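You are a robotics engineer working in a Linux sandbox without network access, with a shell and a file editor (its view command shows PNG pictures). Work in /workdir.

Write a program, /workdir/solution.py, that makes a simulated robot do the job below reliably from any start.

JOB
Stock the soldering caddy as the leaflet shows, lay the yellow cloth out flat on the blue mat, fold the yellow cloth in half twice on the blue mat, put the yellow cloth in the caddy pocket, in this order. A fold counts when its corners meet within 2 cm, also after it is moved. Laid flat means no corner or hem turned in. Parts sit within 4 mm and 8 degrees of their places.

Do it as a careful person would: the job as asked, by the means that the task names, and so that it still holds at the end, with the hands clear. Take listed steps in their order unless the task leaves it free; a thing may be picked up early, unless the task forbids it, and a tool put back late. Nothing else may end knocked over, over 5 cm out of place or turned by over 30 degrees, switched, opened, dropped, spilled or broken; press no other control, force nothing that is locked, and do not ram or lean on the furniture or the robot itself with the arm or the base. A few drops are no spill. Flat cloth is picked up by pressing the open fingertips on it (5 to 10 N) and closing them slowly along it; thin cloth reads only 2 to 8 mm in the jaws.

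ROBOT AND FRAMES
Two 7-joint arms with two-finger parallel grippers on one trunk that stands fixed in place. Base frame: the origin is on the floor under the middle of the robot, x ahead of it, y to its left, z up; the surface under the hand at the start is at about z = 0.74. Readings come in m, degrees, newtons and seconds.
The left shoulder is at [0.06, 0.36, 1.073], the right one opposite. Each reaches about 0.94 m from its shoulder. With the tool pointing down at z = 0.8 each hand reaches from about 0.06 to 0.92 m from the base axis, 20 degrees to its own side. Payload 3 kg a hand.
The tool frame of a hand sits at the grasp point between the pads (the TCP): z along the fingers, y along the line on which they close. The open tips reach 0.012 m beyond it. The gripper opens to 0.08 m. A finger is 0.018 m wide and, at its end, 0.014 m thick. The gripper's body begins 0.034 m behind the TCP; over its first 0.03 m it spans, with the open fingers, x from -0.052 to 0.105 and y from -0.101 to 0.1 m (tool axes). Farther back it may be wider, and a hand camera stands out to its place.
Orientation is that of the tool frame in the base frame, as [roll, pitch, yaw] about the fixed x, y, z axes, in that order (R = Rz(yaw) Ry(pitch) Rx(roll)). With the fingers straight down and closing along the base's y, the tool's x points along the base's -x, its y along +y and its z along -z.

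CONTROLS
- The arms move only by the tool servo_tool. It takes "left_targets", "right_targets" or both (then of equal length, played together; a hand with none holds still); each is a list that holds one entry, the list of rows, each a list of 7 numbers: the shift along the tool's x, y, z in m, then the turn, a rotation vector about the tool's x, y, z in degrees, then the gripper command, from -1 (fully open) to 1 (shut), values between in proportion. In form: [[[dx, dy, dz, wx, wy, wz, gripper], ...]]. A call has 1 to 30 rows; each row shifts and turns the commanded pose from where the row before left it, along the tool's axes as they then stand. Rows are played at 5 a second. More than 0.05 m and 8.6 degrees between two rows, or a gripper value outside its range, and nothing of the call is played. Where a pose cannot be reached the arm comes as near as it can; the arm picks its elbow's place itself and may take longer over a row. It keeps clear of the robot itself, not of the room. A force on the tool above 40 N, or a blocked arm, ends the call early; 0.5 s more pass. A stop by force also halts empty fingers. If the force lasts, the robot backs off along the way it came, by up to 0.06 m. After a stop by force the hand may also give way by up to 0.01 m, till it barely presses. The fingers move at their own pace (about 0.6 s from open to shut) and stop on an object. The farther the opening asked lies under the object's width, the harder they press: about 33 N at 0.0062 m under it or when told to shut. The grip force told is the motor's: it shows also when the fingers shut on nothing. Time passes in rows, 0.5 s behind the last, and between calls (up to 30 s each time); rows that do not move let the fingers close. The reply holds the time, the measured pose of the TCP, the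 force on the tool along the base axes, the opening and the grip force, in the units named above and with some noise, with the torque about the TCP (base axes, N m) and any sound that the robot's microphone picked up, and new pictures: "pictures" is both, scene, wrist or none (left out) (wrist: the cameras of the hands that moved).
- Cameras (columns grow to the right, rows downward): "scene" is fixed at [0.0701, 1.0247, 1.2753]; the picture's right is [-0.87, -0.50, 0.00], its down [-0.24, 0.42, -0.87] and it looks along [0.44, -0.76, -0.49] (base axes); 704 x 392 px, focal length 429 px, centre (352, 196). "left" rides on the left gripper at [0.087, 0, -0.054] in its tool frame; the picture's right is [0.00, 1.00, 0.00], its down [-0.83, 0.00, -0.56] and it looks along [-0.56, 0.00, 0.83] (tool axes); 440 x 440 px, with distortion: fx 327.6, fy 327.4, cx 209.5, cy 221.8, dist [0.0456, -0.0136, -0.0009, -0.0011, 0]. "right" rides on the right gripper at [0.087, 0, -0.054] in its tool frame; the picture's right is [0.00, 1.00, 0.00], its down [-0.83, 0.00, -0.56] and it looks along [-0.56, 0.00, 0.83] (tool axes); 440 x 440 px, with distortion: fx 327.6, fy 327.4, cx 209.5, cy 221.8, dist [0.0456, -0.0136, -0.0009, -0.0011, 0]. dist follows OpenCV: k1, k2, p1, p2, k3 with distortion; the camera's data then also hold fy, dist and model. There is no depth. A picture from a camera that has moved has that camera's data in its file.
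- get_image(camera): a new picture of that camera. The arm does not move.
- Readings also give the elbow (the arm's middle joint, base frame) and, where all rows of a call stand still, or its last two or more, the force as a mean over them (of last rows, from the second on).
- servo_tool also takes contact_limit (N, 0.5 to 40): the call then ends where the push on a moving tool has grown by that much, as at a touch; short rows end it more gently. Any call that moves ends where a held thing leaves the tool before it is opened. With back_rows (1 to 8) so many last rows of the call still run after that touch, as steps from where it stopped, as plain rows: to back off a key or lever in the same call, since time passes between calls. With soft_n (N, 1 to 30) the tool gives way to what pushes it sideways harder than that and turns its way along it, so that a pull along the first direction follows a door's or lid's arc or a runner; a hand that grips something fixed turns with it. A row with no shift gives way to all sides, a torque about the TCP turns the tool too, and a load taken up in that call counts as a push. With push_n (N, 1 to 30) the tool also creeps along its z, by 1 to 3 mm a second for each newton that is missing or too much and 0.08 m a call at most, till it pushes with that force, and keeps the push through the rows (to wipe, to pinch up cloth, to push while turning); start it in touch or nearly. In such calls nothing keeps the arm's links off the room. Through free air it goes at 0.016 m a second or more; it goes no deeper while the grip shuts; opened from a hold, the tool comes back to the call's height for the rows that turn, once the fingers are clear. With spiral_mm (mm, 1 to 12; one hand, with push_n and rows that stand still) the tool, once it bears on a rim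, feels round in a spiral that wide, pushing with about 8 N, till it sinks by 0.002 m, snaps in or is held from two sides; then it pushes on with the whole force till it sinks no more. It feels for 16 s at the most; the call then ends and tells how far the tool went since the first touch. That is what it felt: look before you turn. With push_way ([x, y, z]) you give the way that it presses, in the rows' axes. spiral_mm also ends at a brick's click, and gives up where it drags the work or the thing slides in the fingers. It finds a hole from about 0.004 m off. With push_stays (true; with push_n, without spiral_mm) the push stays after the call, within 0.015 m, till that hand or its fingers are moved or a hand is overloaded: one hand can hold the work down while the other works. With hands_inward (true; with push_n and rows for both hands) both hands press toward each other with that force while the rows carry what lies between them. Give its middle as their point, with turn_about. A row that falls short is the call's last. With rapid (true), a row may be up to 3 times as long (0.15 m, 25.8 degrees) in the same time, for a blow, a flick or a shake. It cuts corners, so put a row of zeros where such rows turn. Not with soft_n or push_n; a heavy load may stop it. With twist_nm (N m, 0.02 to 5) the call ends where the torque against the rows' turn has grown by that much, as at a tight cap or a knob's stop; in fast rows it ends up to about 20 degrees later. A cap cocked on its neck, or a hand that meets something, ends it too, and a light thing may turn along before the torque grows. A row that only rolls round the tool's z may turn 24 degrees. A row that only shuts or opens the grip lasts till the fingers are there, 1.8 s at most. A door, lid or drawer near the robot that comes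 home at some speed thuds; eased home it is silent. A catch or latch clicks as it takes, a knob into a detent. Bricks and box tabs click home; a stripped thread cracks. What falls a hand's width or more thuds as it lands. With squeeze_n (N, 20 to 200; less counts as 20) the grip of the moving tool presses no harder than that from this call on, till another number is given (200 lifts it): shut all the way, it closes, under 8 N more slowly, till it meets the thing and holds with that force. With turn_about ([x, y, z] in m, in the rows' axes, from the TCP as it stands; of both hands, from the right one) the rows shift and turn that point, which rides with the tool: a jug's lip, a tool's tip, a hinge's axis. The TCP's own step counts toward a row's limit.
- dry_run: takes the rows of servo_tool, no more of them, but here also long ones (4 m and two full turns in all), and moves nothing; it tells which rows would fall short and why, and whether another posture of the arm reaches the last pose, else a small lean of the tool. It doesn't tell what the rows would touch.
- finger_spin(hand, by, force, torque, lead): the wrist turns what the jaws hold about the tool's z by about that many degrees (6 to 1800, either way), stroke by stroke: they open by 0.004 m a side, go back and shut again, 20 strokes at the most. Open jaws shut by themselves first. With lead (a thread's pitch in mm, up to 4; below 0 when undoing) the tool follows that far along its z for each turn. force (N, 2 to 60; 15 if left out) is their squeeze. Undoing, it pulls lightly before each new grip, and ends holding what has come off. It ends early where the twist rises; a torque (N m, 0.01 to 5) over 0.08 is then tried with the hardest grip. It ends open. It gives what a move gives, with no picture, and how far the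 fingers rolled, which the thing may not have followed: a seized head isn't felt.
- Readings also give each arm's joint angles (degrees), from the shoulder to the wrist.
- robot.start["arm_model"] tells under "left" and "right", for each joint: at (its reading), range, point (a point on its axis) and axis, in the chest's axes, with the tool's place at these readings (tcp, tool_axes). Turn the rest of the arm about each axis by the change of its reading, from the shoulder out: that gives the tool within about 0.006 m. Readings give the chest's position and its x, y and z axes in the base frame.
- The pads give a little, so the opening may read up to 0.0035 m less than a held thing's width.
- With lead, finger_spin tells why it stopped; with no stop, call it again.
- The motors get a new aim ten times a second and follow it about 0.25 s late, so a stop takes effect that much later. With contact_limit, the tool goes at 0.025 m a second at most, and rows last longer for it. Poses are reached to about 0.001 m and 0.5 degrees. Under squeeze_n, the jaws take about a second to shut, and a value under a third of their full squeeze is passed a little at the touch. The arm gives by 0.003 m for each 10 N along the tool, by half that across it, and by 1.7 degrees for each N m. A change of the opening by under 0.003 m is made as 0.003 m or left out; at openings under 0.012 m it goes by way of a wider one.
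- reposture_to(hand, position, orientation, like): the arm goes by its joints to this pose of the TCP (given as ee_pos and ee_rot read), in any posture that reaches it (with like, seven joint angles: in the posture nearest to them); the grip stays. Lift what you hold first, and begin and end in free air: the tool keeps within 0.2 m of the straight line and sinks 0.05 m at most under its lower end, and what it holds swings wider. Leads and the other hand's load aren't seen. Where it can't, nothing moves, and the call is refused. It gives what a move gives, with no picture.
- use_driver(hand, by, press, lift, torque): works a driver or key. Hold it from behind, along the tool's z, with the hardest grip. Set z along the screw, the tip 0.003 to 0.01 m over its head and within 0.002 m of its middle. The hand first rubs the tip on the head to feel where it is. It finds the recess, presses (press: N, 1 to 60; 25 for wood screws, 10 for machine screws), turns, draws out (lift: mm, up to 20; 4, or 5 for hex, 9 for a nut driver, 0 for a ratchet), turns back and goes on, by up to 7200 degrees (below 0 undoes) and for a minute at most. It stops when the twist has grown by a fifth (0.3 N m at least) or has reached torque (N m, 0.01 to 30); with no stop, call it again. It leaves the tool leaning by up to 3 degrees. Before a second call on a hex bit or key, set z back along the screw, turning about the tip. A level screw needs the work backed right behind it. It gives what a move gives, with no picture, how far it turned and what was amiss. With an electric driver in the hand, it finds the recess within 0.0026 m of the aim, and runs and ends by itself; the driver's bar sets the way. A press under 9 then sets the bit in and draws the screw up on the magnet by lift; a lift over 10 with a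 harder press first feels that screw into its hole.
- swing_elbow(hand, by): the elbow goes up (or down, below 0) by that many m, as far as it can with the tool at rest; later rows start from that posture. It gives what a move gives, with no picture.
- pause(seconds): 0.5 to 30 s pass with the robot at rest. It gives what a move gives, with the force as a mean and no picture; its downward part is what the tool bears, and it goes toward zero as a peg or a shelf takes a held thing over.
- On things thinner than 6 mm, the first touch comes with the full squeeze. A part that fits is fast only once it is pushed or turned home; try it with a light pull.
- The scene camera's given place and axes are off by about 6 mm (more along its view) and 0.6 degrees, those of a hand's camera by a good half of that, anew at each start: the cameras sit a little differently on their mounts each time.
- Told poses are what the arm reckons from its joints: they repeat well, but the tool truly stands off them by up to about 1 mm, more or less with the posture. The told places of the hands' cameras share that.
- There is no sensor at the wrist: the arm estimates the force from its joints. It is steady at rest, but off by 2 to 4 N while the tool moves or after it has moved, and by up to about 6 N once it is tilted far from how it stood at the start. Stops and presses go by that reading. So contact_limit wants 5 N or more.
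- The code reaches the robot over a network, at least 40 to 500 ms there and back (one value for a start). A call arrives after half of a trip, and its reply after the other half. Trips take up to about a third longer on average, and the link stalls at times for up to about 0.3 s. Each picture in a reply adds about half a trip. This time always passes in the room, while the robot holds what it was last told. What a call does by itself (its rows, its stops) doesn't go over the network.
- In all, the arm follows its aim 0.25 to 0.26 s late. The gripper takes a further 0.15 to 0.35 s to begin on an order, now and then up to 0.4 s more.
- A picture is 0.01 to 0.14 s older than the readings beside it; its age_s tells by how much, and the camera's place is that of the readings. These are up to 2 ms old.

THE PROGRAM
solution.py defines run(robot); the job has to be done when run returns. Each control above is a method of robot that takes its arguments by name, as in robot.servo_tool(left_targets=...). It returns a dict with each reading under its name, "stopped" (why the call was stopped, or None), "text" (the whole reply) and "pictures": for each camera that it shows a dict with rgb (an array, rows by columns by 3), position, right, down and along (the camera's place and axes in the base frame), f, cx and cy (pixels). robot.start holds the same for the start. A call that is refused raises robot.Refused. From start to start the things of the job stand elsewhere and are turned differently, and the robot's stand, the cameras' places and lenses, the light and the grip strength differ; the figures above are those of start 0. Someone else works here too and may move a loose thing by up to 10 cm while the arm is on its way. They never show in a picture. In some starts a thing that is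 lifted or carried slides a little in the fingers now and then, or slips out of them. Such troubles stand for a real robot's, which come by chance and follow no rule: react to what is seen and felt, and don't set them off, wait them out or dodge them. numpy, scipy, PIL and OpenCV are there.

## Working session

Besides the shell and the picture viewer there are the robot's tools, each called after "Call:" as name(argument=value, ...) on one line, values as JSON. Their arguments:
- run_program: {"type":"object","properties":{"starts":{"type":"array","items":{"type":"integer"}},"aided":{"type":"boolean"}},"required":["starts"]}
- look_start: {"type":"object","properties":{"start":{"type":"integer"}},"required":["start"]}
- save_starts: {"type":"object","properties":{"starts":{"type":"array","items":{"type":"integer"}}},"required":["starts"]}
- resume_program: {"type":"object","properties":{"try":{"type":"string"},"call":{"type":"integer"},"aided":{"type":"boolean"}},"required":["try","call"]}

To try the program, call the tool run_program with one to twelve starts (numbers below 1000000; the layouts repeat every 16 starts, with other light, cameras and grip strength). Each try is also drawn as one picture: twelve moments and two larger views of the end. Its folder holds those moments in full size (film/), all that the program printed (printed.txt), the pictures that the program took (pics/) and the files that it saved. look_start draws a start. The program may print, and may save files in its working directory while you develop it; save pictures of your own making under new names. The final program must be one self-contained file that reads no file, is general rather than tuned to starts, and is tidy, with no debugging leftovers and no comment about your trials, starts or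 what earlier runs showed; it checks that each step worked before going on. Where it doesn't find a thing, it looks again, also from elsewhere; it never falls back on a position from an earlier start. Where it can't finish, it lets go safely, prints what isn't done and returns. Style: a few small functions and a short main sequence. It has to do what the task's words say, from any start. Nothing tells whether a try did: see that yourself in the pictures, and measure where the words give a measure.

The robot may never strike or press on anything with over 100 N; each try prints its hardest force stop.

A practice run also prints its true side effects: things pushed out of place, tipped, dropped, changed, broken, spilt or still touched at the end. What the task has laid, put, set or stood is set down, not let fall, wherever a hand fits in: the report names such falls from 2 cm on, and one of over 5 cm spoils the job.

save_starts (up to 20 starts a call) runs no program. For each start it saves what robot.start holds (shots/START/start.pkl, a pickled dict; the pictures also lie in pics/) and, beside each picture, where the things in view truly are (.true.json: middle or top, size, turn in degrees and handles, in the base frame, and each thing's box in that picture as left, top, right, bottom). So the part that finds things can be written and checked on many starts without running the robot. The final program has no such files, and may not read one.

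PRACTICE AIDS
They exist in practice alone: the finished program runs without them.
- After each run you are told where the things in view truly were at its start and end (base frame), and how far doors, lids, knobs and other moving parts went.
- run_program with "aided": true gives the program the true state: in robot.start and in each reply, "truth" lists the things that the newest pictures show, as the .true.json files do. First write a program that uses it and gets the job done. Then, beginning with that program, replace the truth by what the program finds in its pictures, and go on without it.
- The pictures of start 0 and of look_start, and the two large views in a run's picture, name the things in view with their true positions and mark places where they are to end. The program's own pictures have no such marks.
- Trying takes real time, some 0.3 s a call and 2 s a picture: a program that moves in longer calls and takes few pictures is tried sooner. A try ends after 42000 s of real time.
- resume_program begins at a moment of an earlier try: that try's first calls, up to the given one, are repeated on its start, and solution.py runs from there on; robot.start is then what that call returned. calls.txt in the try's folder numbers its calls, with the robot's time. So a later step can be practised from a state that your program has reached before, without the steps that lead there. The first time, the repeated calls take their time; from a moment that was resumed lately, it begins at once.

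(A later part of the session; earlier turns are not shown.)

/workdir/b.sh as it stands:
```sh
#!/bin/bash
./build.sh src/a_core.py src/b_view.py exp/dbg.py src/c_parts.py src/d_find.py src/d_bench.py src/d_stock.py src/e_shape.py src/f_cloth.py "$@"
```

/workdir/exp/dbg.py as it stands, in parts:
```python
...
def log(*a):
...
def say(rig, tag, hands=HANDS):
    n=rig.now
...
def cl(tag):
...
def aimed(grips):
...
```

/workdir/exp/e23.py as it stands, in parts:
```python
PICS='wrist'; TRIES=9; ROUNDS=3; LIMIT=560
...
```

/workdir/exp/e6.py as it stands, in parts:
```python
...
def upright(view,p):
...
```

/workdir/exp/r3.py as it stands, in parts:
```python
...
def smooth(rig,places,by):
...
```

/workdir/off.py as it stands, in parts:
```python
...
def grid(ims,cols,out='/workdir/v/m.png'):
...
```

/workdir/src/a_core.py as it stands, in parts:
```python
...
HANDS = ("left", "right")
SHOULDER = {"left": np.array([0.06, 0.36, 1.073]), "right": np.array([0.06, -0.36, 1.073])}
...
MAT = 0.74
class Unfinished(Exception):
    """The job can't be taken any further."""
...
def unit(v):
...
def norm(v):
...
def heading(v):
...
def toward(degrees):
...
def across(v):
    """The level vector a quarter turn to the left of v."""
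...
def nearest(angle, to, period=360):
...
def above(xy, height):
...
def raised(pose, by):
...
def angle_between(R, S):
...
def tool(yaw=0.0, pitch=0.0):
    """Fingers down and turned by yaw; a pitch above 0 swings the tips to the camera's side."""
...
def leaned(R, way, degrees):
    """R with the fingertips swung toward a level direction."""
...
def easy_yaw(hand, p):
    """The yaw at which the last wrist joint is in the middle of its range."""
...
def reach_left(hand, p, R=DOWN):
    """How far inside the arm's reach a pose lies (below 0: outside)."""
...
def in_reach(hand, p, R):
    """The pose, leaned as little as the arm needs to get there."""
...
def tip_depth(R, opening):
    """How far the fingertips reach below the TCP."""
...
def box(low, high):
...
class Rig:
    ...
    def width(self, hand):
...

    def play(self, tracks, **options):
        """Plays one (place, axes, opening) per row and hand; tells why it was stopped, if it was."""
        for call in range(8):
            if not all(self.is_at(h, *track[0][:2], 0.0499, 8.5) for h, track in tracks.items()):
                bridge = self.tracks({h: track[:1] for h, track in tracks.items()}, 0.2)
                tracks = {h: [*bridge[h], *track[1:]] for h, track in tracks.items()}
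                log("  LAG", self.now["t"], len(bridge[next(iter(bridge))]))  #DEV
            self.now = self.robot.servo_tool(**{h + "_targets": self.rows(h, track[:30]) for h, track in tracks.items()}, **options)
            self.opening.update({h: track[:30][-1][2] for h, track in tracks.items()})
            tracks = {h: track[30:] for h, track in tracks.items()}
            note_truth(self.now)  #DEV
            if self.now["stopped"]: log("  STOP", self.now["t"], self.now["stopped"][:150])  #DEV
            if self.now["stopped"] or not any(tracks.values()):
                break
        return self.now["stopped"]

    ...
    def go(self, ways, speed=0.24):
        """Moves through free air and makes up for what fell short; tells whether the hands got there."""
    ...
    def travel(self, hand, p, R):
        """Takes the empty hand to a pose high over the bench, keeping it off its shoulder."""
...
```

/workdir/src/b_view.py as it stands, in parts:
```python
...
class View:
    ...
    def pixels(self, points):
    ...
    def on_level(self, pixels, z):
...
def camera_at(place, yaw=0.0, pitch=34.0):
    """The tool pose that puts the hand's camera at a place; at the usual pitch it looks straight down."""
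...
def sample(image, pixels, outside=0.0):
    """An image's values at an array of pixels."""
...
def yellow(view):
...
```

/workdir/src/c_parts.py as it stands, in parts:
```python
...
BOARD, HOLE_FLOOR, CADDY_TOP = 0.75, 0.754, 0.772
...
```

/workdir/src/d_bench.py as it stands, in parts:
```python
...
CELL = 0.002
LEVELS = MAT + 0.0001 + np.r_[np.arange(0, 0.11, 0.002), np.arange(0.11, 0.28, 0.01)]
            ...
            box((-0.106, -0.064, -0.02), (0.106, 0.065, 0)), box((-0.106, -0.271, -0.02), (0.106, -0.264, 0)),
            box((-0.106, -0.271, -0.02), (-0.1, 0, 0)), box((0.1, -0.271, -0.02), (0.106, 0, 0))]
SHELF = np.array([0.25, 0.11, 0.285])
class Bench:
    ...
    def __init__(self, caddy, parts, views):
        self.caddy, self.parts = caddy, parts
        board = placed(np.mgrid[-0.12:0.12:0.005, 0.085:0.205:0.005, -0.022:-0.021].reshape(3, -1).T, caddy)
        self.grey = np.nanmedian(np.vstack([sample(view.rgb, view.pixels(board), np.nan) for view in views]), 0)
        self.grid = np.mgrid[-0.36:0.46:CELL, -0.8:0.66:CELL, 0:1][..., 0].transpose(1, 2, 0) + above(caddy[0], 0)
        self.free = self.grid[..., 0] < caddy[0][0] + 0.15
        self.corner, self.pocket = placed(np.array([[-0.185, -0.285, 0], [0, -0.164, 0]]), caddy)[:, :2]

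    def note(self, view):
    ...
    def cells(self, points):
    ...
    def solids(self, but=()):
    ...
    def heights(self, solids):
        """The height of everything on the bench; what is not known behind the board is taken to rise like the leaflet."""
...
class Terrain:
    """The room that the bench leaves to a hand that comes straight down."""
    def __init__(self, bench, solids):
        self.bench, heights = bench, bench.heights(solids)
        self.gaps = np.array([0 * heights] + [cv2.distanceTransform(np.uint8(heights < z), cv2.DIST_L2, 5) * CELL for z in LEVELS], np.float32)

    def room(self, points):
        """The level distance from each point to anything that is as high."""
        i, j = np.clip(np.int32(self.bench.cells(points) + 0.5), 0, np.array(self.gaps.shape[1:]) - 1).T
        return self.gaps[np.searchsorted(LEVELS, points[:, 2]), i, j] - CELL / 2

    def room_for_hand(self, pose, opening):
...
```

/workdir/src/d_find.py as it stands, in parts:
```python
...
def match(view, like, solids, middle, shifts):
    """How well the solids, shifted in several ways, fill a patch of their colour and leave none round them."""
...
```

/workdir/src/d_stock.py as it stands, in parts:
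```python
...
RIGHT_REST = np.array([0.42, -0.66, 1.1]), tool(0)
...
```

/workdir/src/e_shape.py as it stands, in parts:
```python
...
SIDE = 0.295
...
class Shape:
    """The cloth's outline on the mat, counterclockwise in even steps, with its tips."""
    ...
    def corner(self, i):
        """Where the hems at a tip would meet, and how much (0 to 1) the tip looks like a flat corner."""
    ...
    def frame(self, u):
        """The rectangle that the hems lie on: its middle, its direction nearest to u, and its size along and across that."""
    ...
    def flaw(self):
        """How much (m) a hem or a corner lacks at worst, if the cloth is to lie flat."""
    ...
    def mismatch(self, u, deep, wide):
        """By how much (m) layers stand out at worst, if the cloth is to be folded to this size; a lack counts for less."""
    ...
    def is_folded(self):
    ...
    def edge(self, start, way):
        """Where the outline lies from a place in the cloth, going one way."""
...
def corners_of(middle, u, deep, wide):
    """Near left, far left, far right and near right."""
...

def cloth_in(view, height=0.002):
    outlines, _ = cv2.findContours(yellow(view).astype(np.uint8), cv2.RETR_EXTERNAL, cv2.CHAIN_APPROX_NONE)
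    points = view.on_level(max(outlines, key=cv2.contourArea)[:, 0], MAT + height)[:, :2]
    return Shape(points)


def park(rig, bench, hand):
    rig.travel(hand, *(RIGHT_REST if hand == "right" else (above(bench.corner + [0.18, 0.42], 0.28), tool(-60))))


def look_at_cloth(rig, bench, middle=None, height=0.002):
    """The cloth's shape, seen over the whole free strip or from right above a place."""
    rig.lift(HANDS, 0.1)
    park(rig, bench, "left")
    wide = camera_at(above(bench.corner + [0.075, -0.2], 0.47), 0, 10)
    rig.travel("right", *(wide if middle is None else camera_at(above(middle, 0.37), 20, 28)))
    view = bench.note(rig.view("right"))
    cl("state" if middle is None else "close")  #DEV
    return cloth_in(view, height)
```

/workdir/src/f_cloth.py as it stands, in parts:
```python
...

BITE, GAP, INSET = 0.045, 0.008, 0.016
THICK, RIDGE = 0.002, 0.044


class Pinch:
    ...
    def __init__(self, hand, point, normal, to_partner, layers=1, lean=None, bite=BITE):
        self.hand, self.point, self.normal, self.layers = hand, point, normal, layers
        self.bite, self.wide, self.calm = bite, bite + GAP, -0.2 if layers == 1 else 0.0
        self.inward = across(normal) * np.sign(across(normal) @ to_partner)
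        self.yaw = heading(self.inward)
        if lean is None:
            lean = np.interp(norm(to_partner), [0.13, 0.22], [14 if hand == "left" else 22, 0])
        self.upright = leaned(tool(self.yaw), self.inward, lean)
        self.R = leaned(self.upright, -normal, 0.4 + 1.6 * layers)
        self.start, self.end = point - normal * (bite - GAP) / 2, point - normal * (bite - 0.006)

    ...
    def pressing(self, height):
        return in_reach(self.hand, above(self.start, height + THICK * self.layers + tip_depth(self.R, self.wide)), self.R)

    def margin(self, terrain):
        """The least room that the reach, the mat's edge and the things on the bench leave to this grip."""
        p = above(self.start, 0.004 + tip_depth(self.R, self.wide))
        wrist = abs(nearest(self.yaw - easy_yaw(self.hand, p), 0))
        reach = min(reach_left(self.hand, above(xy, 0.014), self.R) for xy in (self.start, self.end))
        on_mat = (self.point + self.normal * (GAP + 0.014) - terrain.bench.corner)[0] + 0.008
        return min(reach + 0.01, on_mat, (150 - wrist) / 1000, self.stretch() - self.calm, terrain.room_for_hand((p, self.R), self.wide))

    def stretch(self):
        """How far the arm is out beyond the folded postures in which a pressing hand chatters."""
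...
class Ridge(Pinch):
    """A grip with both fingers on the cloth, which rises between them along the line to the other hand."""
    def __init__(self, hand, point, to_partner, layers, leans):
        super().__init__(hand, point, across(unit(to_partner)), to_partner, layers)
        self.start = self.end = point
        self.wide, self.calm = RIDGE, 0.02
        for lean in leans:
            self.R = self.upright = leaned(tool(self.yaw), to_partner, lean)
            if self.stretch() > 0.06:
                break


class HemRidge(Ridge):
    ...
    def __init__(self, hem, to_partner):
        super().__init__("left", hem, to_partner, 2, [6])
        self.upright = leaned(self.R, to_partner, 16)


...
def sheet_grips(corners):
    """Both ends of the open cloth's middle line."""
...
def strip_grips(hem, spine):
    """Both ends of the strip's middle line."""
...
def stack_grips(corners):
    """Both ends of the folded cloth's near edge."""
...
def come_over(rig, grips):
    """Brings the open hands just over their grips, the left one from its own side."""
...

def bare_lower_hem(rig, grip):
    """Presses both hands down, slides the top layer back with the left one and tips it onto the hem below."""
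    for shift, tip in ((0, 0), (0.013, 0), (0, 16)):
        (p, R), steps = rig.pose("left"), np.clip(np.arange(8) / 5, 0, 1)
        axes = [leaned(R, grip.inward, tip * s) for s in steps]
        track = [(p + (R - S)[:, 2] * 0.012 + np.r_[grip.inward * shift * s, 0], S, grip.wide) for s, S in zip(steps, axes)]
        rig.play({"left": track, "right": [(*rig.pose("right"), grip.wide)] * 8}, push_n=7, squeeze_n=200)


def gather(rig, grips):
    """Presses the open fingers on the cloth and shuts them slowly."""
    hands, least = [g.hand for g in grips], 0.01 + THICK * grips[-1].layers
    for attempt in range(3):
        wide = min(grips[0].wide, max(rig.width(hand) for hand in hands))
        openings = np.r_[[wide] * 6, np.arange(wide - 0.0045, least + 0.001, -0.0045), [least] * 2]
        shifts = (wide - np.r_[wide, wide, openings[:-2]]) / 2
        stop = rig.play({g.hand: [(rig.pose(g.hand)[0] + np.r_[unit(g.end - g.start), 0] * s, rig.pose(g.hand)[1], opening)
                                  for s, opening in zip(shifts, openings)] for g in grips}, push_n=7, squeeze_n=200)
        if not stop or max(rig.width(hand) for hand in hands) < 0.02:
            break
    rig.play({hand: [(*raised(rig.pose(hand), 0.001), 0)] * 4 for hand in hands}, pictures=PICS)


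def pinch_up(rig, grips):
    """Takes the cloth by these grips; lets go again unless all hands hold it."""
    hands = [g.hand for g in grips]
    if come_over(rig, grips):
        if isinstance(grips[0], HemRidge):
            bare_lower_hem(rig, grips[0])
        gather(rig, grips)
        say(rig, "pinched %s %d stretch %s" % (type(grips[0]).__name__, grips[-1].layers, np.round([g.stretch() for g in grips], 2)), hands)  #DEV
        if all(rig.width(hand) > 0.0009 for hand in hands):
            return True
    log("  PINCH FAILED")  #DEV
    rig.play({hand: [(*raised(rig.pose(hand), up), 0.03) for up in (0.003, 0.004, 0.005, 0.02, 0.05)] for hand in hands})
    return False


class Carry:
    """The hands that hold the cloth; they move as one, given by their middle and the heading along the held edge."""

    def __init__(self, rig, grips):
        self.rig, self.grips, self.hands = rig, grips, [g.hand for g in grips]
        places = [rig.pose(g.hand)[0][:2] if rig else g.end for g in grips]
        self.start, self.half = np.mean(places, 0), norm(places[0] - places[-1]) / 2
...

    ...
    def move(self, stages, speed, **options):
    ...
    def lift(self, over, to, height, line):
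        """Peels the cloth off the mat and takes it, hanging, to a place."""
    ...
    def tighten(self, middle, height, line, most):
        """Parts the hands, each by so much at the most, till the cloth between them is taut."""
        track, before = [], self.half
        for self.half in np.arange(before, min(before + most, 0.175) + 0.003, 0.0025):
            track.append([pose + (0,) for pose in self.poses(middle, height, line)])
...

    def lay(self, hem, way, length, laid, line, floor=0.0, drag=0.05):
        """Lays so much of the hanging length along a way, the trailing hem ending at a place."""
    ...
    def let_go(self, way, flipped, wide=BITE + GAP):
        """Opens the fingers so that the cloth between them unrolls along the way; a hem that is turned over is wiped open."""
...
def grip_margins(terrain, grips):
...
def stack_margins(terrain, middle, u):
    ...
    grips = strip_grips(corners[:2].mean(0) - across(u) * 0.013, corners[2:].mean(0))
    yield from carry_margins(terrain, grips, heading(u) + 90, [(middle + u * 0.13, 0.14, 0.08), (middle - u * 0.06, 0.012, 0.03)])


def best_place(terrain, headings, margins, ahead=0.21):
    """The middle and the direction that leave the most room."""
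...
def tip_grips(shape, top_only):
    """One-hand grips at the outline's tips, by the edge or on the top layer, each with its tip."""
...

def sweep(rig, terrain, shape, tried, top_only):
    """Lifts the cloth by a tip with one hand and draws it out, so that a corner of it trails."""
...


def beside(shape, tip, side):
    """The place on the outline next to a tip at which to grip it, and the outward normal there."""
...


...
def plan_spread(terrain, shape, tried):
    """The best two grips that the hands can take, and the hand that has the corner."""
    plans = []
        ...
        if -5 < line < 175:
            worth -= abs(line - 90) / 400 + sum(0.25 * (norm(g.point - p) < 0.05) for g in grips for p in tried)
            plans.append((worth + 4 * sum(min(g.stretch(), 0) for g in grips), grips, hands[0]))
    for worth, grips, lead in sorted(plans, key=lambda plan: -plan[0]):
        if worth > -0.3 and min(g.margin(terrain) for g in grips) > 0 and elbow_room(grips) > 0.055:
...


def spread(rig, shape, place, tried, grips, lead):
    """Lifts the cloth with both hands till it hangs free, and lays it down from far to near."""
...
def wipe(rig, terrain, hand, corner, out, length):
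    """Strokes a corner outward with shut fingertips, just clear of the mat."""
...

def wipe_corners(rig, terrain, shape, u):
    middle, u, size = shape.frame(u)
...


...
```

View /workdir/v/m.png

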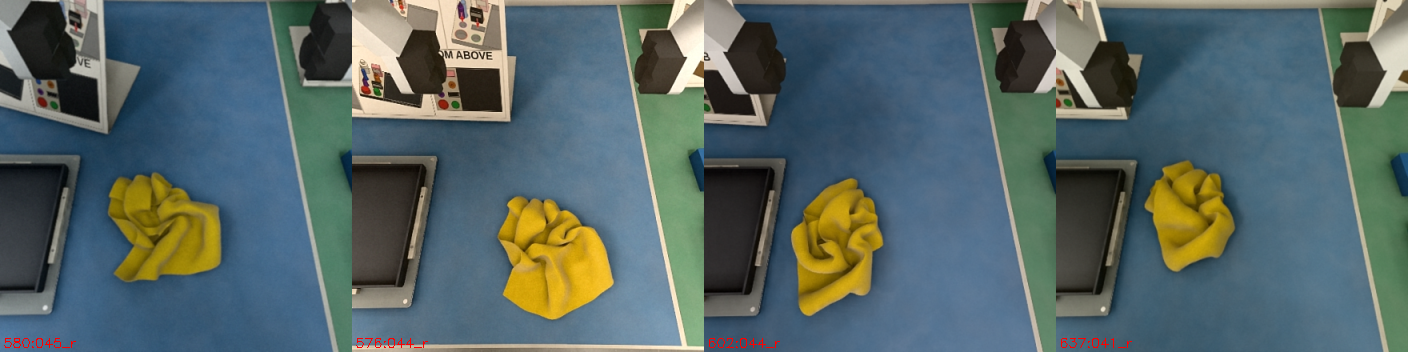

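```bash
cd /workdir && cp src/f_cloth.py src/f_cloth_038.py && cp src/e_shape.py src/e_shape_038.py && python3 - <<'E'
import re
def sub(f,a,b,n=1):
    s=open(f).read(); assert s.count(a)>=1,(f,a); open(f,'w').write(s.replace(a,b) if n==0 else s.replace(a,b,n))
f='src/a_core.py'
sub(f,'''        for call in range(8):
''','''        for call in range(10):
''')
sub(f,'''            self.opening.update({h: track[:30][-1][2] for h, track in tracks.items()})
            tracks = {h: track[30:] for h, track in tracks.items()}
''','''            done = self.rows_done(tracks) if len(tracks) > 1 and not self.now["stopped"] and "push_n" not in options else 30
            self.opening.update({h: track[:done][-1][2] for h, track in tracks.items()})
            tracks = {h: track[done:] for h, track in tracks.items()}
''')
sub(f,'''    def play(self, tracks, **options):''','''    def rows_done(self, tracks):
        """How far a call for both hands got; it ends at a row that falls short."""
        off = sum(np.array([norm(p - self.pose(h)[0]) + angle_between(R, self.pose(h)[1]) / 1000 for p, R, _ in track[:30]])
                  for h, track in tracks.items())
        if off[-1] > 0.012: log("  ENDED", self.now["t"], len(off) - np.argmin(off[::-1]), len(off), off.min())  #DEV
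        return len(off) - (np.argmin(off[::-1]) if off[-1] > 0.012 else 0)

    def play(self, tracks, **options):''')
f='src/d_bench.py'
sub(f,'''box((0.1, -0.271, -0.02), (0.106, 0, 0))]''','''box((0.1, -0.271, -0.02), (0.106, 0, 0)),
            box((-0.2, -0.82, -0.032), (0.3, -0.775, 0.015))]''')
sub(f,'''        self.free = self.grid[..., 0] < caddy[0][0] + 0.15
''','''        self.free = self.grid[..., 0] < caddy[0][0] + np.where(self.grid[..., 1] < caddy[0][1] - 0.66, 0.28, 0.15)
''')
sub(f,'''        self.bench, heights = bench, bench.heights(solids)
        self.gaps = np.array([0 * heights] + [cv2.distanceTransform(np.uint8(heights < z), cv2.DIST_L2, 5) * CELL for z in LEVELS], np.float32)

    def room(self, points):
        """The level distance from each point to anything that is as high."""
        i, j = np.clip(np.int32(self.bench.cells(points) + 0.5), 0, np.array(self.gaps.shape[1:]) - 1).T
        return self.gaps[np.searchsorted(LEVELS, points[:, 2]), i, j] - CELL / 2
''','''        self.bench, self.heights = bench, bench.heights(solids)
        gaps = [cv2.distanceTransform(np.uint8(self.heights < z), cv2.DIST_L2, 5) * CELL for z in LEVELS]
        self.gaps = np.array([0 * gaps[0]] + gaps, np.float32)

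    def cell(self, points):
        return tuple(np.clip(np.int32(self.bench.cells(points) + 0.5), 0, np.array(self.heights.shape) - 1).T)

    def room(self, points):
        """The level distance from each point to anything that is as high."""
        return self.gaps[(np.searchsorted(LEVELS, points[:, 2]), *self.cell(points))] - CELL / 2
''')
f='src/e_shape.py'
s=open(f).read(); s=s[:s.index('def cloth_in')]+'''def park(rig, bench, hand):
    rig.travel(hand, *(RIGHT_REST if hand == "right" else (above(bench.corner + [0.18, 0.42], 0.28), tool(-60))))


def camera_over(middle):
    """The right hand's pose for a look at a place, from as nearly above it as the arm reaches."""
    out = unit(middle - SHOULDER["right"][:2])
    for pitch in range(28, -1, -4):
        pose = camera_at(above(middle - out * 0.37 * np.tan(np.radians(28 - pitch)), 0.37), max(heading(out), 20), pitch)
        if reach_left("right", *pose) > 0.01:
            break
    return pose


def look_at_cloth(rig, bench, middle=None, height=0.002):
    """The cloth's shape, seen from above a place or over the whole free strip, failing that from elsewhere."""
    rig.lift(HANDS, 0.1)
    park(rig, bench, "left")
    wide = [camera_at(above(bench.corner + [0.075, y], 0.47), 0, 10) for y in (-0.2, 0.1, -0.35)]
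    for pose in wide if middle is None else [camera_over(middle)] + wide:
        rig.travel("right", *pose)
        view = bench.note(rig.view("right"))
        cl("state" if middle is None else "close")  #DEV
        outlines, _ = cv2.findContours(yellow(view).astype(np.uint8), cv2.RETR_EXTERNAL, cv2.CHAIN_APPROX_NONE)
        if any(cv2.contourArea(outline) > 1500 for outline in outlines):
            return Shape(view.on_level(max(outlines, key=cv2.contourArea)[:, 0], MAT + height)[:, :2])
    raise Unfinished("the cloth was not found")
'''
open(f,'w').write(s)

f='src/f_cloth.py'
sub(f,'BITE, GAP, INSET = 0.045, 0.008, 0.016','BITE, GAP, INSET = 0.045, 0.008, 0.009')
sub(f,'''        self.bite, self.wide, self.calm = bite, bite + GAP, -0.2 if layers == 1 else 0.0
''','''        self.bite, self.wide, self.floor = bite, bite + GAP, 0.0
        self.calm, self.least = (-0.2, EMPTY) if layers == 1 else (0.0, FOURFOLD)
''')
sub(f,'THICK, RIDGE = 0.002, 0.044','THICK, RIDGE = 0.002, 0.044\nEMPTY, FOURFOLD = 0.0009, 0.0033')
sub(f,'''        return in_reach(self.hand, above(self.start, height + THICK * self.layers + tip_depth(self.R, self.wide)), self.R)''',
'''        return in_reach(self.hand, above(self.start, self.floor + THICK * self.layers + height + tip_depth(self.R, self.wide)), self.R)''')
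sub(f,'p = above(self.start, 0.004 + tip_depth(self.R, self.wide))','p = above(self.start, self.floor + 0.004 + tip_depth(self.R, self.wide))')
sub(f,'self.wide, self.calm = RIDGE, 0.02','self.wide, self.calm, self.least = RIDGE, 0.02, EMPTY')
sub(f,'''        super().__init__("left", hem, to_partner, 2, [6])
        self.upright = leaned(self.R, to_partner, 16)
''','''        super().__init__("left", hem + to_partner * 0.002, to_partner, 2, [6])
        self.upright, self.least = leaned(self.R, to_partner, 16), FOURFOLD
''')
s=open(f).read()
a,b=s.index('def bare_lower_hem'),s.index('def gather')
s=s[:a]+'''def stroke(rig, grip, shift, tip):
    """Presses both hands down, while the left one slides inward or tips about its fingertips."""
    (p, R), steps = rig.pose("left"), np.clip(np.arange(8) / 5, 0, 1)
    axes = [leaned(R, grip.inward, tip * s) for s in steps]
    track = [(p + (R - S)[:, 2] * 0.012 + np.r_[grip.inward * shift * s, 0], S, grip.wide) for s, S in zip(steps, axes)]
    rig.play({"left": track, "right": [(*rig.pose("right"), grip.wide)] * 8}, push_n=7, squeeze_n=200)


def bare_lower_hem(rig, grip):
    """Slides the top layer back till enough of the hem below it shows, and tips the fingers onto that."""
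    stroke(rig, grip, 0, 0)
    stroke(rig, grip, 0.011, 0)
    view, (p, R), behind = rig.view("left"), rig.pose("left"), np.arange(0.04, 0, -0.0005)
    on_cloth = sample(yellow(view), view.pixels(above(p + R[:, 2] * 0.012, 0) - np.outer(behind, np.r_[grip.inward, 0]))) > 0.5
    more = 0.014 - max(behind[on_cloth], default=0)
    log("  hem lacks", more)  #DEV
    if more > 0.002:
        stroke(rig, grip, more, 0)
    stroke(rig, grip, 0, 16)


'''+s[b:]
a,b=s.index('def pinch_up'),s.index('class Carry')
s=s[:a]+'''def pinch_up(rig, grips):
    """Takes the cloth by these grips; lets go again unless all hands hold all its layers."""
    hands = [g.hand for g in grips]
    if come_over(rig, grips):
        if isinstance(grips[0], HemRidge):
            bare_lower_hem(rig, grips[0])
        gather(rig, grips)
        for g in grips:
            if rig.width(g.hand) < EMPTY and rig.go({g.hand: [g.pressing(up) + (g.wide,) for up in (0.012, 0.02, 0.02, 0.012, 0.008)]}):
                log("  REGRIP", g.hand)  #DEV
                gather(rig, [g])
        say(rig, "pinched %s %d stretch %s" % (type(grips[0]).__name__, grips[-1].layers, np.round([g.stretch() for g in grips], 2)), hands)  #DEV
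        if all(rig.width(g.hand) > g.least for g in grips):
            return True
    log("  PINCH FAILED")  #DEV
    rig.play({hand: [(*raised(rig.pose(hand), up), 0.04) for up in (0.003, 0.004, 0.005, 0.02, 0.05)] for hand in hands})
    return False


'''+s[b:]
open(f,'w').write(s)
sub(f,'min(before + most, 0.175) + 0.003','np.clip(0.139, before, before + most) + 0.003')
sub(f,'[(middle + u * 0.13, 0.14, 0.08), (middle - u * 0.06, 0.012, 0.03)]','[(middle + u * 0.16, 0.14, 0.08), (middle - u * 0.06, 0.012, 0.03)]')
s=open(f).read()
a,b=s.index('def sweep('),s.index('def beside')
s=s[:a]+'''def draw_out(rig, bench, shape, grip):
    """Lifts the cloth with one hand and draws it out on the mat, so that a corner of it trails; tells where the hand was."""
    hand, row = grip.hand, min(0.29, 0.58 - bench.corner[0])
    end, way = (bench.corner + [row, -0.37], toward(-87)) if hand == "right" else (bench.corner + [row - 0.14, -0.07], toward(125))
    if not pinch_up(rig, [grip]):
        return grip.point
    R = tool(nearest(grip.yaw + heading(way) - heading(grip.normal), easy_yaw(hand, above(end, 0)), 180))
    back = max(s for s in np.arange(0.1, 0.34, 0.02) if s < 0.11 or reach_left(hand, above(end - way * s, 0.36)) > -0.1)
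    rig.go({hand: [(above(grip.end, 0.08), None), in_reach(hand, above(shape.middle, 0.3), grip.R), in_reach(hand, above(end - way * back, 0.38), R)]})
    rig.move({hand: [in_reach(hand, above(end - way * back * s, z), R) for s, z in ((0.85, 0.31), (0.55, 0.19), (0.1, 0.045), (0, 0.03))]})
    Carry(rig, [grip]).let_go(way, R[:2, 1] @ way * (grip.upright[:2, 1] @ grip.normal) < 0, 0.03)
    return end + way * BITE / 2


def sweep(rig, terrain, shape, tried):
    """Draws the cloth out by its best tip."""
    grips = []
    for i, grip in tip_grips(shape, shape.is_folded()):
        worth = shape.corner(i)[1] + 8 * norm(shape[i] - shape.middle) - sum(norm(shape[i] - p) < 0.06 for p in tried)
        worth += 0.2 * (grip.hand == "right") - abs(nearest(grip.yaw - easy_yaw(grip.hand, above(shape[i], 0)), 0)) / 1000
        grips.append((worth + 30 * min(grip.margin(terrain), 0) - 2 * (grip.margin(terrain) < 0) + 6 * min(grip.stretch(), 0), grip))
    grip = max(grips, key=lambda pair: pair[0])[1]
    log("  sweep", grip.hand, grip.point, shape.is_folded())  #DEV
    return tried[-2:] + [draw_out(rig, terrain.bench, shape, grip)]


def fetch_back(rig, terrain, shape):
    """Draws cloth that lies on the caddy or its board back onto the mat."""
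    spots = [shape.middle + (point - shape.middle) * s for point in shape.ring[::20] for s in (0.2, 0.5, 0.7)]
    grips = [Ridge("right", spot, toward(yaw), 4, [0]) for spot in spots for yaw in (0, 45, 90)]
    for grip in grips:
        grip.floor = terrain.heights[terrain.cell(grip.point)] - MAT
    log("  fetch back")  #DEV
    return [draw_out(rig, terrain.bench, shape, max(grips, key=lambda grip: grip.margin(terrain)))]


'''+s[b:]
s=s.replace('''            worth -= abs(line - 90) / 400 + sum(0.25 * (norm(g.point - p) < 0.05) for g in grips for p in tried)
''','''            worth -= abs(line - 90) / 400 + sum(0.25 * (norm(g.point - p) < 0.05) for g in grips for p in tried)
            worth += 1.2 * shape.area / SIDE ** 2 * all(g.normal @ toward(line - 90) > 0 for g in grips)
''')
s=s.replace('''    """The best two grips that the hands can take, and the hand that has the corner."""''','''    """The best two grips that the hands can take, and the hand that has the corner; far edges come to lie flatter."""''')
a=s.index('def wipe_corners')
s=s[:a]+'''def smooth(rig, terrain, shape, u):
    """Wipes out the corners that are turned in; gives the shape as seen from right above it then."""
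    for look in range(3):
        shape = look_at_cloth(rig, terrain.bench, shape.middle)
        middle, u, size = shape.frame(u)
        corners = corners_of(middle, u, *size)
        missing = shape.missing(corners)
        shape.flaw()  #DEV
        if look == 2 or not 0.005 + 0.003 * look < missing.max() < 0.04:
            return shape
        for hand, ends in (("right", (2, 3)), ("left", (0, 1))):
            for i in (i for i in ends if missing[i] > 0.005):
                wipe(rig, terrain, hand, corners[i], unit(corners[i] - middle), 2 * missing[i] + 0.04)
                park(rig, terrain.bench, hand)


def lay_flat(rig, terrain, place):
    """Works the cloth open step by step; gives its corners once it lies flat where it can be folded."""
    tried, areas, allowed = [], [], 0.009
    for attempt in range(30):
        shape = look_at_cloth(rig, terrain.bench)
        if shape.flaw() < 0.032:
            shape = smooth(rig, terrain, shape, place[1])
            corners = shape.corners(place[1])
            log("  ridge margins", np.round(list(grip_margins(terrain, sheet_grips(corners))), 3))  #DEV
            if shape.flaw() < allowed and min(grip_margins(terrain, sheet_grips(corners))) > -0.005:
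                return corners
            allowed = min(allowed + 0.001, 0.013)
        areas.append(shape.area / SIDE ** 2)
        stuck = len(areas) > 9 or len(areas) > 2 and max(areas[-2:]) < min(areas[-3] + 0.03, 0.8)
        plan = areas[-1] > 0.3 and not stuck and not shape.is_folded() and plan_spread(terrain, shape, tried)
        if plan:
            tried = spread(rig, shape, place, tried, *plan)
        elif shape.middle[1] > terrain.bench.corner[1] + 0.02:
            tried, areas = fetch_back(rig, terrain, look_at_cloth(rig, terrain.bench, terrain.bench.pocket, 0.02)), []
        else:
            tried, areas = sweep(rig, terrain, shape, tried), []
    raise Unfinished("the cloth could not be laid flat")


# ---------------------------------------------------------------- the cloth: folding it

def drape(rig, grips, hem, way, drag):
    """Lifts the cloth by a ridge till its halves hang together, and drags them along a way as it lays them down."""
    carry, length, line = Carry(rig, grips), (SIDE - grips[0].wide) / 2, nearest(heading(way) + 90, 80, 180)
    carry.lift(carry.start, hem - way * (drag + 0.02), length + 0.02, line)
    carry.tighten(hem - way * (drag + 0.02), length + 0.02, line, 0.06 * carry.half)
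    gaps("hanging")  #DEV
    carry.lay(hem - way * drag / 4, way, length, length - 0.04, line, 0, drag)
    carry.move([(hem + way * (length + 0.002), 0.004 * grips[-1].layers + 0.004, line)], 0.08, pictures=PICS)
    carry.let_go(way, False, 0.045)


def fold_once(rig, terrain, corners, place):
    """Folds the flat cloth into a strip; gives the strip's shape if the layers match."""
    grips, (middle, u) = sheet_grips(corners), place
    aimed(grips)  #DEV
    if pinch_up(rig, grips):
        drape(rig, grips, middle + across(u) * SIDE / 4, -across(u), 0.04)
        shape = look_at_cloth(rig, terrain.bench, middle, 0.003)
        gaps("ONCE")  #DEV
        if shape.mismatch(u, SIDE, SIDE / 2) < 0.006:
            return shape


def fold_again(rig, terrain, strip, along, place):
    """Folds the strip into a square; tells whether the hands got hold of both layers."""
    corners, (middle, u) = strip.corners(along), place
    way = -across(unit(corners[1] - corners[0]))
    inside = corners[:2].mean(0) + way * SIDE / 4
    grips = strip_grips(strip.edge(inside, -way), strip.edge(inside, way))
    log("  strip margins", np.round(list(grip_margins(terrain, grips)), 3))  #DEV
    if not pinch_up(rig, grips):
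        return False
    drape(rig, grips, middle + u * SIDE / 4, -u, 0.068)
    return True


def lay_in_pocket(rig, terrain, grips, corners):
    """Lifts the folded cloth by its spine and draws it into the pocket from far to near."""
    carry, length, floor, way = Carry(rig, grips), 0.118, HOLE_FLOOR - MAT, toward(180)
    hem = terrain.bench.pocket + [0.066, -0.01]
    carry.lift(corners.mean(0), hem - way * 0.045, length + 0.06, 90)
    gaps("carried")  #DEV
    carry.lay(hem - way * 0.005, way, length, length - 0.045, 90, floor, 0.04)
    carry.move([(hem + way * length, floor + 0.012, 90)], 0.08, pictures=PICS)
    log("  pocket room", np.array([terrain.room_for_hand(rig.pose(g.hand), 0.03) for g in grips]))  #DEV
    gaps("down")  #DEV
    carry.let_go(way, False, 0.028)


def into_pocket(rig, terrain, place):
    """Puts the cloth into the pocket if it is folded neatly; tells whether it lies there as neatly."""
    for attempt in range(2):
        shape = look_at_cloth(rig, terrain.bench, place[0], 0.005)
        gaps("TWICE")  #DEV
        if shape.mismatch(place[1], SIDE / 2, SIDE / 2) > 0.009:
            return False
        corners = shape.corners(place[1])
        log("  stack margins", np.round(list(grip_margins(terrain, stack_grips(corners))), 3))  #DEV
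        if pinch_up(rig, stack_grips(corners)):
            gaps("stack")  #DEV
            lay_in_pocket(rig, terrain, stack_grips(corners), corners)
            shape = look_at_cloth(rig, terrain.bench, terrain.bench.pocket, HOLE_FLOOR - MAT + 0.005)
            gaps("POCKET")  #DEV
            log("  inside", abs(shape.ring - terrain.bench.pocket).max())  #DEV
            return shape.mismatch(toward(0), SIDE / 2, SIDE / 2) < 0.011 and abs(shape.ring - terrain.bench.pocket).max() < 0.103
    return False


def stow_cloth(rig, bench):
    """Lays the cloth flat, folds it twice and puts it into the pocket; begins anew where the layers don't match."""
    look_at_cloth(rig, bench)
    terrain = Terrain(bench, bench.solids())
    flat = best_place(terrain, range(0, 31, 5), flat_margins)
    strip = best_place(terrain, range(30, 61, 5), strip_margins)
    stack = best_place(terrain, range(0, 41, 10), stack_margins, 0.27)
    for attempt in range(8):
        shape = fold_once(rig, terrain, lay_flat(rig, terrain, flat), strip)
        if shape and fold_again(rig, terrain, shape, strip[1], stack) and into_pocket(rig, terrain, stack):
            return
    raise Unfinished("the cloth could not be folded neatly")
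'''
open(f,'w').write(s)
E
sed -n '1,29p;62,351p' src/d_stock.py
```

```text
# ---------------------------------------------------------------- stocking: looking

MOUNT = np.array([0.004, 0.004, 0.004, 0.007, 0.007, 0.007])
RIGHT_REST = np.array([0.42, -0.66, 1.1]), tool(0)


def look_around(rig, caddy, yaws):
    """Pictures of the board and the mat round it from several sides."""
    rig.lift(["left"], CRUISE)
    middle, views = placed(np.array([0, 0.16, 0]), caddy)[:2], []
    for yaw in sorted(yaws, reverse=bool(split("left", *rig.pose("left"))[5] > -50)):
        rig.go({"left": [(*camera_at(above(middle - toward(yaw) * 0.15, 0.4), yaw, 13), 0.08)]})
        rig.unwind("left")
        views.append(rig.view("left"))
    return views


def set_right_camera(rig, parts, caddy):
    """Sets the right camera's mount right by the caddy's holes."""
    rig.travel("left", above(caddy[0][:2] + [0, 0.3], 0.28), tool(-60))
    views = []
    for offset, height, yaw in (((-0.02, -0.2), 0.36, 80), ((0, -0.12), 0.18, 100), ((-0.12, -0.1), 0.28, 30)):
        rig.travel("right", *in_reach("right", above(caddy[0][:2] + offset, height), tool(yaw)))
        views.append(rig.view("right"))
    rig.mount["right"] = fit_caddy(views, parts, caddy, np.zeros(6), np.r_[0.0005, 0.0005, 0.0002, 0, 0, 0.002, MOUNT], (14, 8, 4, 2, 2))[1]
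    log("right mount", rig.mount["right"], np.concatenate(fit_caddy.last[1]).std())  #DEV
    rig.travel("right", *RIGHT_REST)


def survey(bench, views):
    """Checks the seated parts and finds the others."""
    for part in bench.parts:
        if part.seated:  #DEV
            q, sup = refine(views, [likeness(v, part, bench.parts) for v in views], part, part.pose, ANY_WAY, (6, 4, 3, 2))  #DEV
            log("  seated", part.name, np.array([shows(view, part, bench.parts) for view in views]).round(1), "%.2f" % sup, ((q[0] - part.pose[0]) * 1000).round(1), "%.1f" % angle_between(q[1], part.pose[1]))  #DEV
        part.seated = part.seated and sum(shows(view, part, bench.parts) < 0.4 for view in views) < 2
        part.pose, part.views = part.pose if part.seated else None, views
    loose = [part for part in bench.parts if not part.seated]
    for part in loose:
        locate(views, part, bench.parts, bench.caddy)
    for part in (part for part in loose if part.pose):
        likes = [likeness(view, part, bench.parts) for view in views]
        find_top(views if part.is_box else [], likes, part)
        part.pose, support = settle(views, likes, part, part.pose)
        part.seated = norm(part.pose[0] - bench.seat(part, 0)[0]) < 0.005 and part.tilt() < 8
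        tell(part, "survey %.2f" % support)  #DEV


def look_again(rig, bench, part):
    """Takes a close look at a part; tells whether it and its neighbours are still about where they were."""
    views, before = [bench.note(rig.view("left")), *part.views], part.pose
    likes = [likeness(view, part, bench.parts) for view in views]
    part.pose, support = refine(views[:1], likes, part, before, ON_THE_LEVEL, (10, 5, 3, 2))
    if part.views and norm(part.pose[0] - before[0]) < 0.004:
        part.pose = settle(views, likes, part, part.pose)[0]
    gone = [other.name for other in bench.parts if other.pose and not other.seated and shows(views[0], other, bench.parts) < 0.2]
    tell(part, "again %.2f moved %s gone %s" % (support, np.round((part.pose[0] - before[0]) * 1000, 1), gone))  #DEV
    find_top(views[:1], likes, part)
    return not gone and (support > 0.2 or np.isnan(shows(views[0], part, bench.parts)))


# ---------------------------------------------------------------- stocking: planning

SIDES = (70, -50, -170), (40, -30, -120), (10, -80, -160)
SLACK, TIGHT = 0.012, 0.005
CRUISE = 0.195


def ease(terrain, pose, opening):
    """How comfortably the left hand comes down to a pose; below 0 it can't."""
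    (p, R), high = pose, (above(pose[0], CRUISE), pose[1])
    reach = min(reach_left("left", *pose), reach_left("left", *high)) if R[2, 2] < -0.47 else -1
    folded = norm((p - 0.21 * R[:, 2] - SHOULDER["left"])[:2]) < 0.4
    room = terrain.room_for_hand(pose, opening) if reach > -0.052 * folded else 0
    if room < 0.0005 or not terrain.bench.under_shelf(high):
        return -9
    wrist = min(150 - abs(split("left", p, R)[5] - easy_yaw("left", p - 0.21 * R[:, 2])), 2 * (wrist_bend("left", *high) - 20))
    return -9 if wrist < 0 else 1 + 150 * min(room, 0.007) + 8 * min(reach, 0.03) + min(wrist, 50) / 200 - np.arccos(min(-R[2, 2], 1)) / 1.6


def grips_on(part, pose):
    """The tool poses that hold a part, each with the width held and a worth; a round part is gripped level."""
    p, R = pose
    if not part.is_box and R[2, 2] < 0.999:
        R = R @ turn(UP, heading(R[2]))
    depths = {min(depth, part.shoulder) for depth in (0.001, 0.009, 0.018, 0.03)}
    pitches = {side * pitch for side in (1, -1) for pitch in (0, 15, 30, 35, 40, 45, 60, 75, 90, 105, 120)}
    for spin, pitch, depth in itertools.product(range(0, 360, 90 if part.is_box else 15), pitches, depths):
        q, S = compose((p, R), (UP * (part.shoulder - depth), tool(spin, pitch)))
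        width = part.size[0 if spin % 180 else 1]
        if S[2, 2] < -0.47 and abs(S[2, 1]) < 0.3:
            lowest = p[2] - part.depth(R) + 0.004 + tip_depth(S, width + SLACK)
            for rise in (0, 0.0045)[:1 + (q[2] < lowest)]:
                yield (np.r_[q[:2], max(q[2], lowest + rise)], S), width, 0.3 * (depth > 0.005) - 5 * depth - abs(S[2, 1]) - 100 * rise


def picks(bench, part, others):
    """The grips that the hand can get to between other solids, the best first: worth, tool pose, width held and opening."""
    found, terrain = [], Terrain(bench, others + [0.88 * solid + 0.12 * part.pose[0] for solid in part.at()])
    for pose, width, worth in grips_on(part, part.pose):
        for slack, loss in ((SLACK, 0), (TIGHT, 0.6)):
            comfort = ease(terrain, pose, width + slack)
            if comfort > 0:
                found.append((worth + comfort - loss, pose, width, width + slack))
                break
    return sorted(found, key=lambda pick: -pick[0])


def boxed_in(bench, part):
    """Whether a part would be much harder to get at once those before it are seated."""
    earlier = bench.parts[:bench.parts.index(part)]
    seated = [solid for other in earlier for solid in other.at(bench.seat(other, 90))]
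    now, then = (max([0] + [pick[0] for pick in picks(bench, part, others)])
                 for others in (bench.solids([part]), bench.solids(earlier + [part]) + seated))
    return then < min(1.6, now - 0.3)


def free_spots(bench, terrain, to_stay=False):
    """Two places on the mat beside the board with room round them; what is to stay there keeps off the handiest one."""
    spots = placed(np.mgrid[-0.1:0.13:0.02, 0.275:0.43:0.02, -0.018:-0.017].reshape(3, -1).T, bench.caddy)
    radii = norm(spots[:, :2] - SHOULDER["left"][:2])
    worths = np.minimum(terrain.room(spots), 0.07 if to_stay else 0.11) - 0.2 * abs(radii - (0.62 if to_stay else 0.44))
    best = spots[np.argmax(worths)]
    return [best, spots[np.argmax(worths - (norm(spots - best) < 0.07))]]


def can_be_raised(terrain, part, pose, uprights):
    """Whether a part that lies in this pose could be stood up in one go."""
    grips = ((hand, compose(inverse(pose), hand), width) for hand, width, _ in grips_on(part, pose))
    return any(grip[1][2, 2] < -0.47 and ease(terrain, hand, width + SLACK) > 1
               and any(ease(terrain, compose(goal, grip), width + TIGHT) > 1 for goal in uprights) for hand, grip, width in grips)


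def goals_for(bench, terrain, part, seat):
    """Where to take a part next, as lists of poses, the best list first: into its hole, upright on the mat, or lying there."""
    if seat and part.tilt() < 6:
        yield [bench.seat(part, yaw) for yaw in ((90, 270) if part.is_box else range(0, 360, 15))]
    turns = [turn(UP, yaw) for yaw in range(0, 360, 30)]
    for to_stay in [True] * (not seat) + [False]:
        uprights = [(above(spot, part.size[2] / 2), R) for spot in free_spots(bench, terrain, to_stay) for R in turns]
        yield uprights
    lying = at_rest(part, part.pose)[1] if 45 < part.tilt() < 135 else turn([1, 0, 0], 90)
    poses = [(above(p, part.depth(lying)), R @ lying) for p, R in uprights]
    yield [(p, R) for p, R in poses if (norm(p - part.pose[0]) > 0.04 or angle_between(R, lying) > 45) and can_be_raised(terrain, part, (p, R), uprights)]


def path_between(start, end):
    """Straight up, across at a safe height, and straight down."""
    return [(above(start[0], max(CRUISE, start[0][2] - MAT)), start[1]), (above(end[0], CRUISE), end[1]), end]


def plan_shift(rig, bench, part, seat):
    """The best grip (in the part's axes), the width held, the opening and the part's goal; None if there is no way."""
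    choices, terrain = picks(bench, part, bench.solids([part])), Terrain(bench, bench.solids([part]))
    for goals in goals_for(bench, terrain, part, seat):
        plans = []
        for worth, pose, width, opening in choices:
            grip = compose(inverse(part.pose), pose)
            for goal in goals * (len(plans) < 200):
                end = compose(goal, grip)
                comfort = ease(terrain, end, width + TIGHT) - angle_between(pose[1], end[1]) / 900
                plans += [(worth + comfort, pose, end, (grip, width, opening, goal))] * bool(comfort > 0)
        plans.sort(key=lambda plan: -plan[0])
        for worth, pose, end, plan in [plans[i] for i in (0, 1, 3, 7, 15, 30, 60, 120) if i < len(plans)]:
            ways = {"left": path_between(rig.pose("left"), pose) + path_between(pose, end)}
            high = [row[:2] for row in rig.tracks(ways, 0.24)["left"][3:] if row[0][2] > MAT + CRUISE - 0.001]
            if all(terrain.room_for_hand(row, 0.08) > 0.004 and bench.under_shelf(row) for row in high) and rig.can_reach(ways):
                log("  plan", part.name, "%.2f" % worth, len(choices), len(plans), "pick", split("left", *pose).round(3), "%.4f" % terrain.room_for_hand(pose, plan[2]), "put", split("left", *end).round(3), "%.4f" % terrain.room_for_hand(end, plan[1] + TIGHT), "w", np.array(plan[1:3]))  #DEV
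                return plan


# ---------------------------------------------------------------- stocking: moving a part

def come_above(rig, pose, opening):
    ways = path_between(rig.pose("left"), pose)[:2]
    arrived = rig.go({"left": [ways[0], (*ways[1], opening)]})
    rig.unwind("left")
    return arrived


def feel_down(rig, pose, last, opening):
    """Goes down to a pose, the last stretch by touch; tells how far above it the hand ended."""
    stopped = rig.move({"left": [(*raised(pose, last), opening)]}, 0.12)
    for attempt in range(3):
        if not (stopped or rig.is_at("left", *pose, 0.0035)):
            stopped = rig.move({"left": [(*pose, opening)]}, 0.05, contact_limit=7)
    return rig.pose("left")[0][2] - pose[0][2]


def release(rig, opening):
    """Opens the fingers a little and goes straight up."""
    pose = rig.pose("left")
    rig.play({"left": [(*pose, opening)] * 3})
    rig.move({"left": [raised(pose, 0.008), raised(pose, 0.03), (above(pose[0], CRUISE), None)]}, 0.15)


def holds(rig, width):
    return -0.005 < rig.width("left") - width < 0.002


def take(rig, part, grip, width, opening):
    """Grips the part; tells whether the hand holds it."""
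    pose, top = compose(part.pose, grip), np.vstack(part.at())[:, 2].max()
    rig.go({"left": [(above(pose[0], CRUISE - 0.02), pose[1], opening)]})
    if feel_down(rig, pose, top + 0.025 - pose[0][2], opening) < 0.003:
        rig.play({"left": [(*pose, 0)]}, squeeze_n=20)
        say(rig, "  gripped %.4f" % width, ["left"])  #DEV
        if holds(rig, width):
            part.views = []
            return True
    release(rig, opening)


def in_hand(rig, bench, part, grip):
    """Looks at the held part, which may have slid; gives the picture and the grip as it now is."""
    view, hand = bench.note(rig.view("left")), rig.pose("left")
    part.pose = before = compose(hand, inverse(grip))
    freedom = np.array([0.002, 0.001, 0.006, 0.005, 0.06, 0.01])
    pose, support = refine([view], [likeness(view, part, bench.parts)], part, before, freedom, (16, 10, 5, 3, 2), hand[1])
    slid = placed(-UP * part.size[2] / 2, pose) - placed(-UP * part.size[2] / 2, before)
    log("  in hand %.2f" % support, "foot", (slid * 1000).round(1), "turn", (np.degrees(Rotation.from_matrix(pose[1] @ before[1].T).as_rotvec()) @ hand[1]).round(1), "w", rig.width("left"))  #DEV
    if support > 0.25 and (norm(slid) > 0.0045 or angle_between(pose[1], before[1]) > 3.5):
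        part.pose = pose
    tell(part, "held")  #DEV
    return view, compose(inverse(part.pose), hand)


def hover(rig, bench, part, grip, goal):
    """Brings the held part just over its goal and looks at it there; gives the picture and the grip."""
    end = compose(goal, grip)
    if come_above(rig, end, 0):
        rig.go({"left": [raised(end, 0.05)]}, 0.15)
    return in_hand(rig, bench, part, grip)


def insert(rig, bench, part, grip, width, goal):
    """Puts the held part into its hole, and failing that back on the mat; tells whether it is seated."""
    for attempt in range(3):
        view, grip = hover(rig, bench, part, grip, goal)
        if not holds(rig, width):
            return False
        seen = fit_caddy([view], bench.parts, bench.caddy, rig.mount["left"], np.r_[0.001, 0.001, np.zeros(10)], (4, 2, 2))[0]
        log("  hole", ((seen[0] - bench.caddy[0]) * 1000).round(1))  #DEV
        end = compose((goal[0] + seen[0] - bench.caddy[0] - 0.002 * UP, goal[1]), grip)
        short = feel_down(rig, end, CADDY_TOP - HOLE_FLOOR + 0.008, 0)
        say(rig, "  down %.4f" % short, ["left"])  #DEV
        if 0.005 < short < 0.035:
            rig.play({"left": [(*rig.pose("left"), 0)] * 5}, push_n=8, spiral_mm=4, push_way=(-end[1][2]).tolist())
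            short = rig.pose("left")[0][2] - end[0][2]
            say(rig, "  spiral %.4f" % short, ["left"])  #DEV
        if short < 0.015 and holds(rig, width):
            release(rig, width + TIGHT)
            part.pose, part.seated = goal, True
            return True
    spot = free_spots(bench, Terrain(bench, bench.solids([part])))[0]
    set_down(rig, bench, part, grip, width, (above(spot, part.size[2] / 2), goal[1]))
    return False


def set_down(rig, bench, part, grip, width, goal):
    """Sets the held part down on the mat; tells whether that went as planned."""
    end = compose(goal, hover(rig, bench, part, grip, goal)[1])
    if not holds(rig, width):
        return False
    short = feel_down(rig, raised(end, -0.003), 0.028, 0)
    say(rig, "  down %.4f" % short, ["left"])  #DEV
    release(rig, width + SLACK)
    part.pose = goal
    return short < 0.009


def viewpoint(bench, part):
    """A pose from which the left camera has a close look at a part."""
    poses = [in_reach("left", above(part.pose[0][:2] - toward(-30) * back, CRUISE), tool(-30)) for back in (0.03, 0.07, 0.11, 0.2)]
    return next(filter(bench.under_shelf, poses), poses[-1])


def shift(rig, bench, part, seat):
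    """Takes a part one step on toward its hole, or out of the way; tells whether all went as planned, None if there is no way."""
    if part.tilt() > 6 and part.views:
        come_above(rig, viewpoint(bench, part), 0.08)
        if not look_again(rig, bench, part):
            return False
    plan = plan_shift(rig, bench, part, seat)
    if not plan:
        return None
    (grip, width, opening, goal), before = plan, part.pose
    if not (come_above(rig, compose(before, grip), 0.08) and look_again(rig, bench, part)):
        return False
    if norm(part.pose[0] - before[0]) > 0.004 or angle_between(part.pose[1], before[1]) > 8:
        return True
    put = insert if norm(goal[0] - bench.seat(part, 0)[0]) < 0.001 else set_down
    return bool(take(rig, part, grip, width, opening) and put(rig, bench, part, grip, width, goal))


def advance(rig, bench, aside):
    """Takes the next part of the leaflet a step on, after moving aside what is in its way or would be boxed in."""
    loose = [part for part in bench.parts if not part.seated]
    if not (loose and loose[0].pose):
        return False
    others = [part for part in loose[1:] if part.pose and part not in aside]
    early = [part for part in others if part.tilt() > 45 and boxed_in(bench, part)]
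    for part in early + loose[:1] + sorted(others, key=lambda other: norm(other.pose[0] - loose[0].pose[0])):
        say(rig, "== %s" % part.name, [])  #DEV
        done = shift(rig, bench, part, part is loose[0])
        if done is not None:
            aside += [part] * (not part.views)
            return done


def stock(rig, bench):
    """Seats the parts in the leaflet's order, looking them all over whenever something is amiss and at the end."""
    sides, aside = itertools.cycle(SIDES), []
    for step in range(32):
        if not advance(rig, bench, aside):
            survey(bench, [bench.note(view) for view in look_around(rig, bench.caddy, next(sides))])
            if all(part.seated for part in bench.parts):
                return
    raise Unfinished("not in the caddy: " + ", ".join(part.name for part in bench.parts if not part.seated))
```

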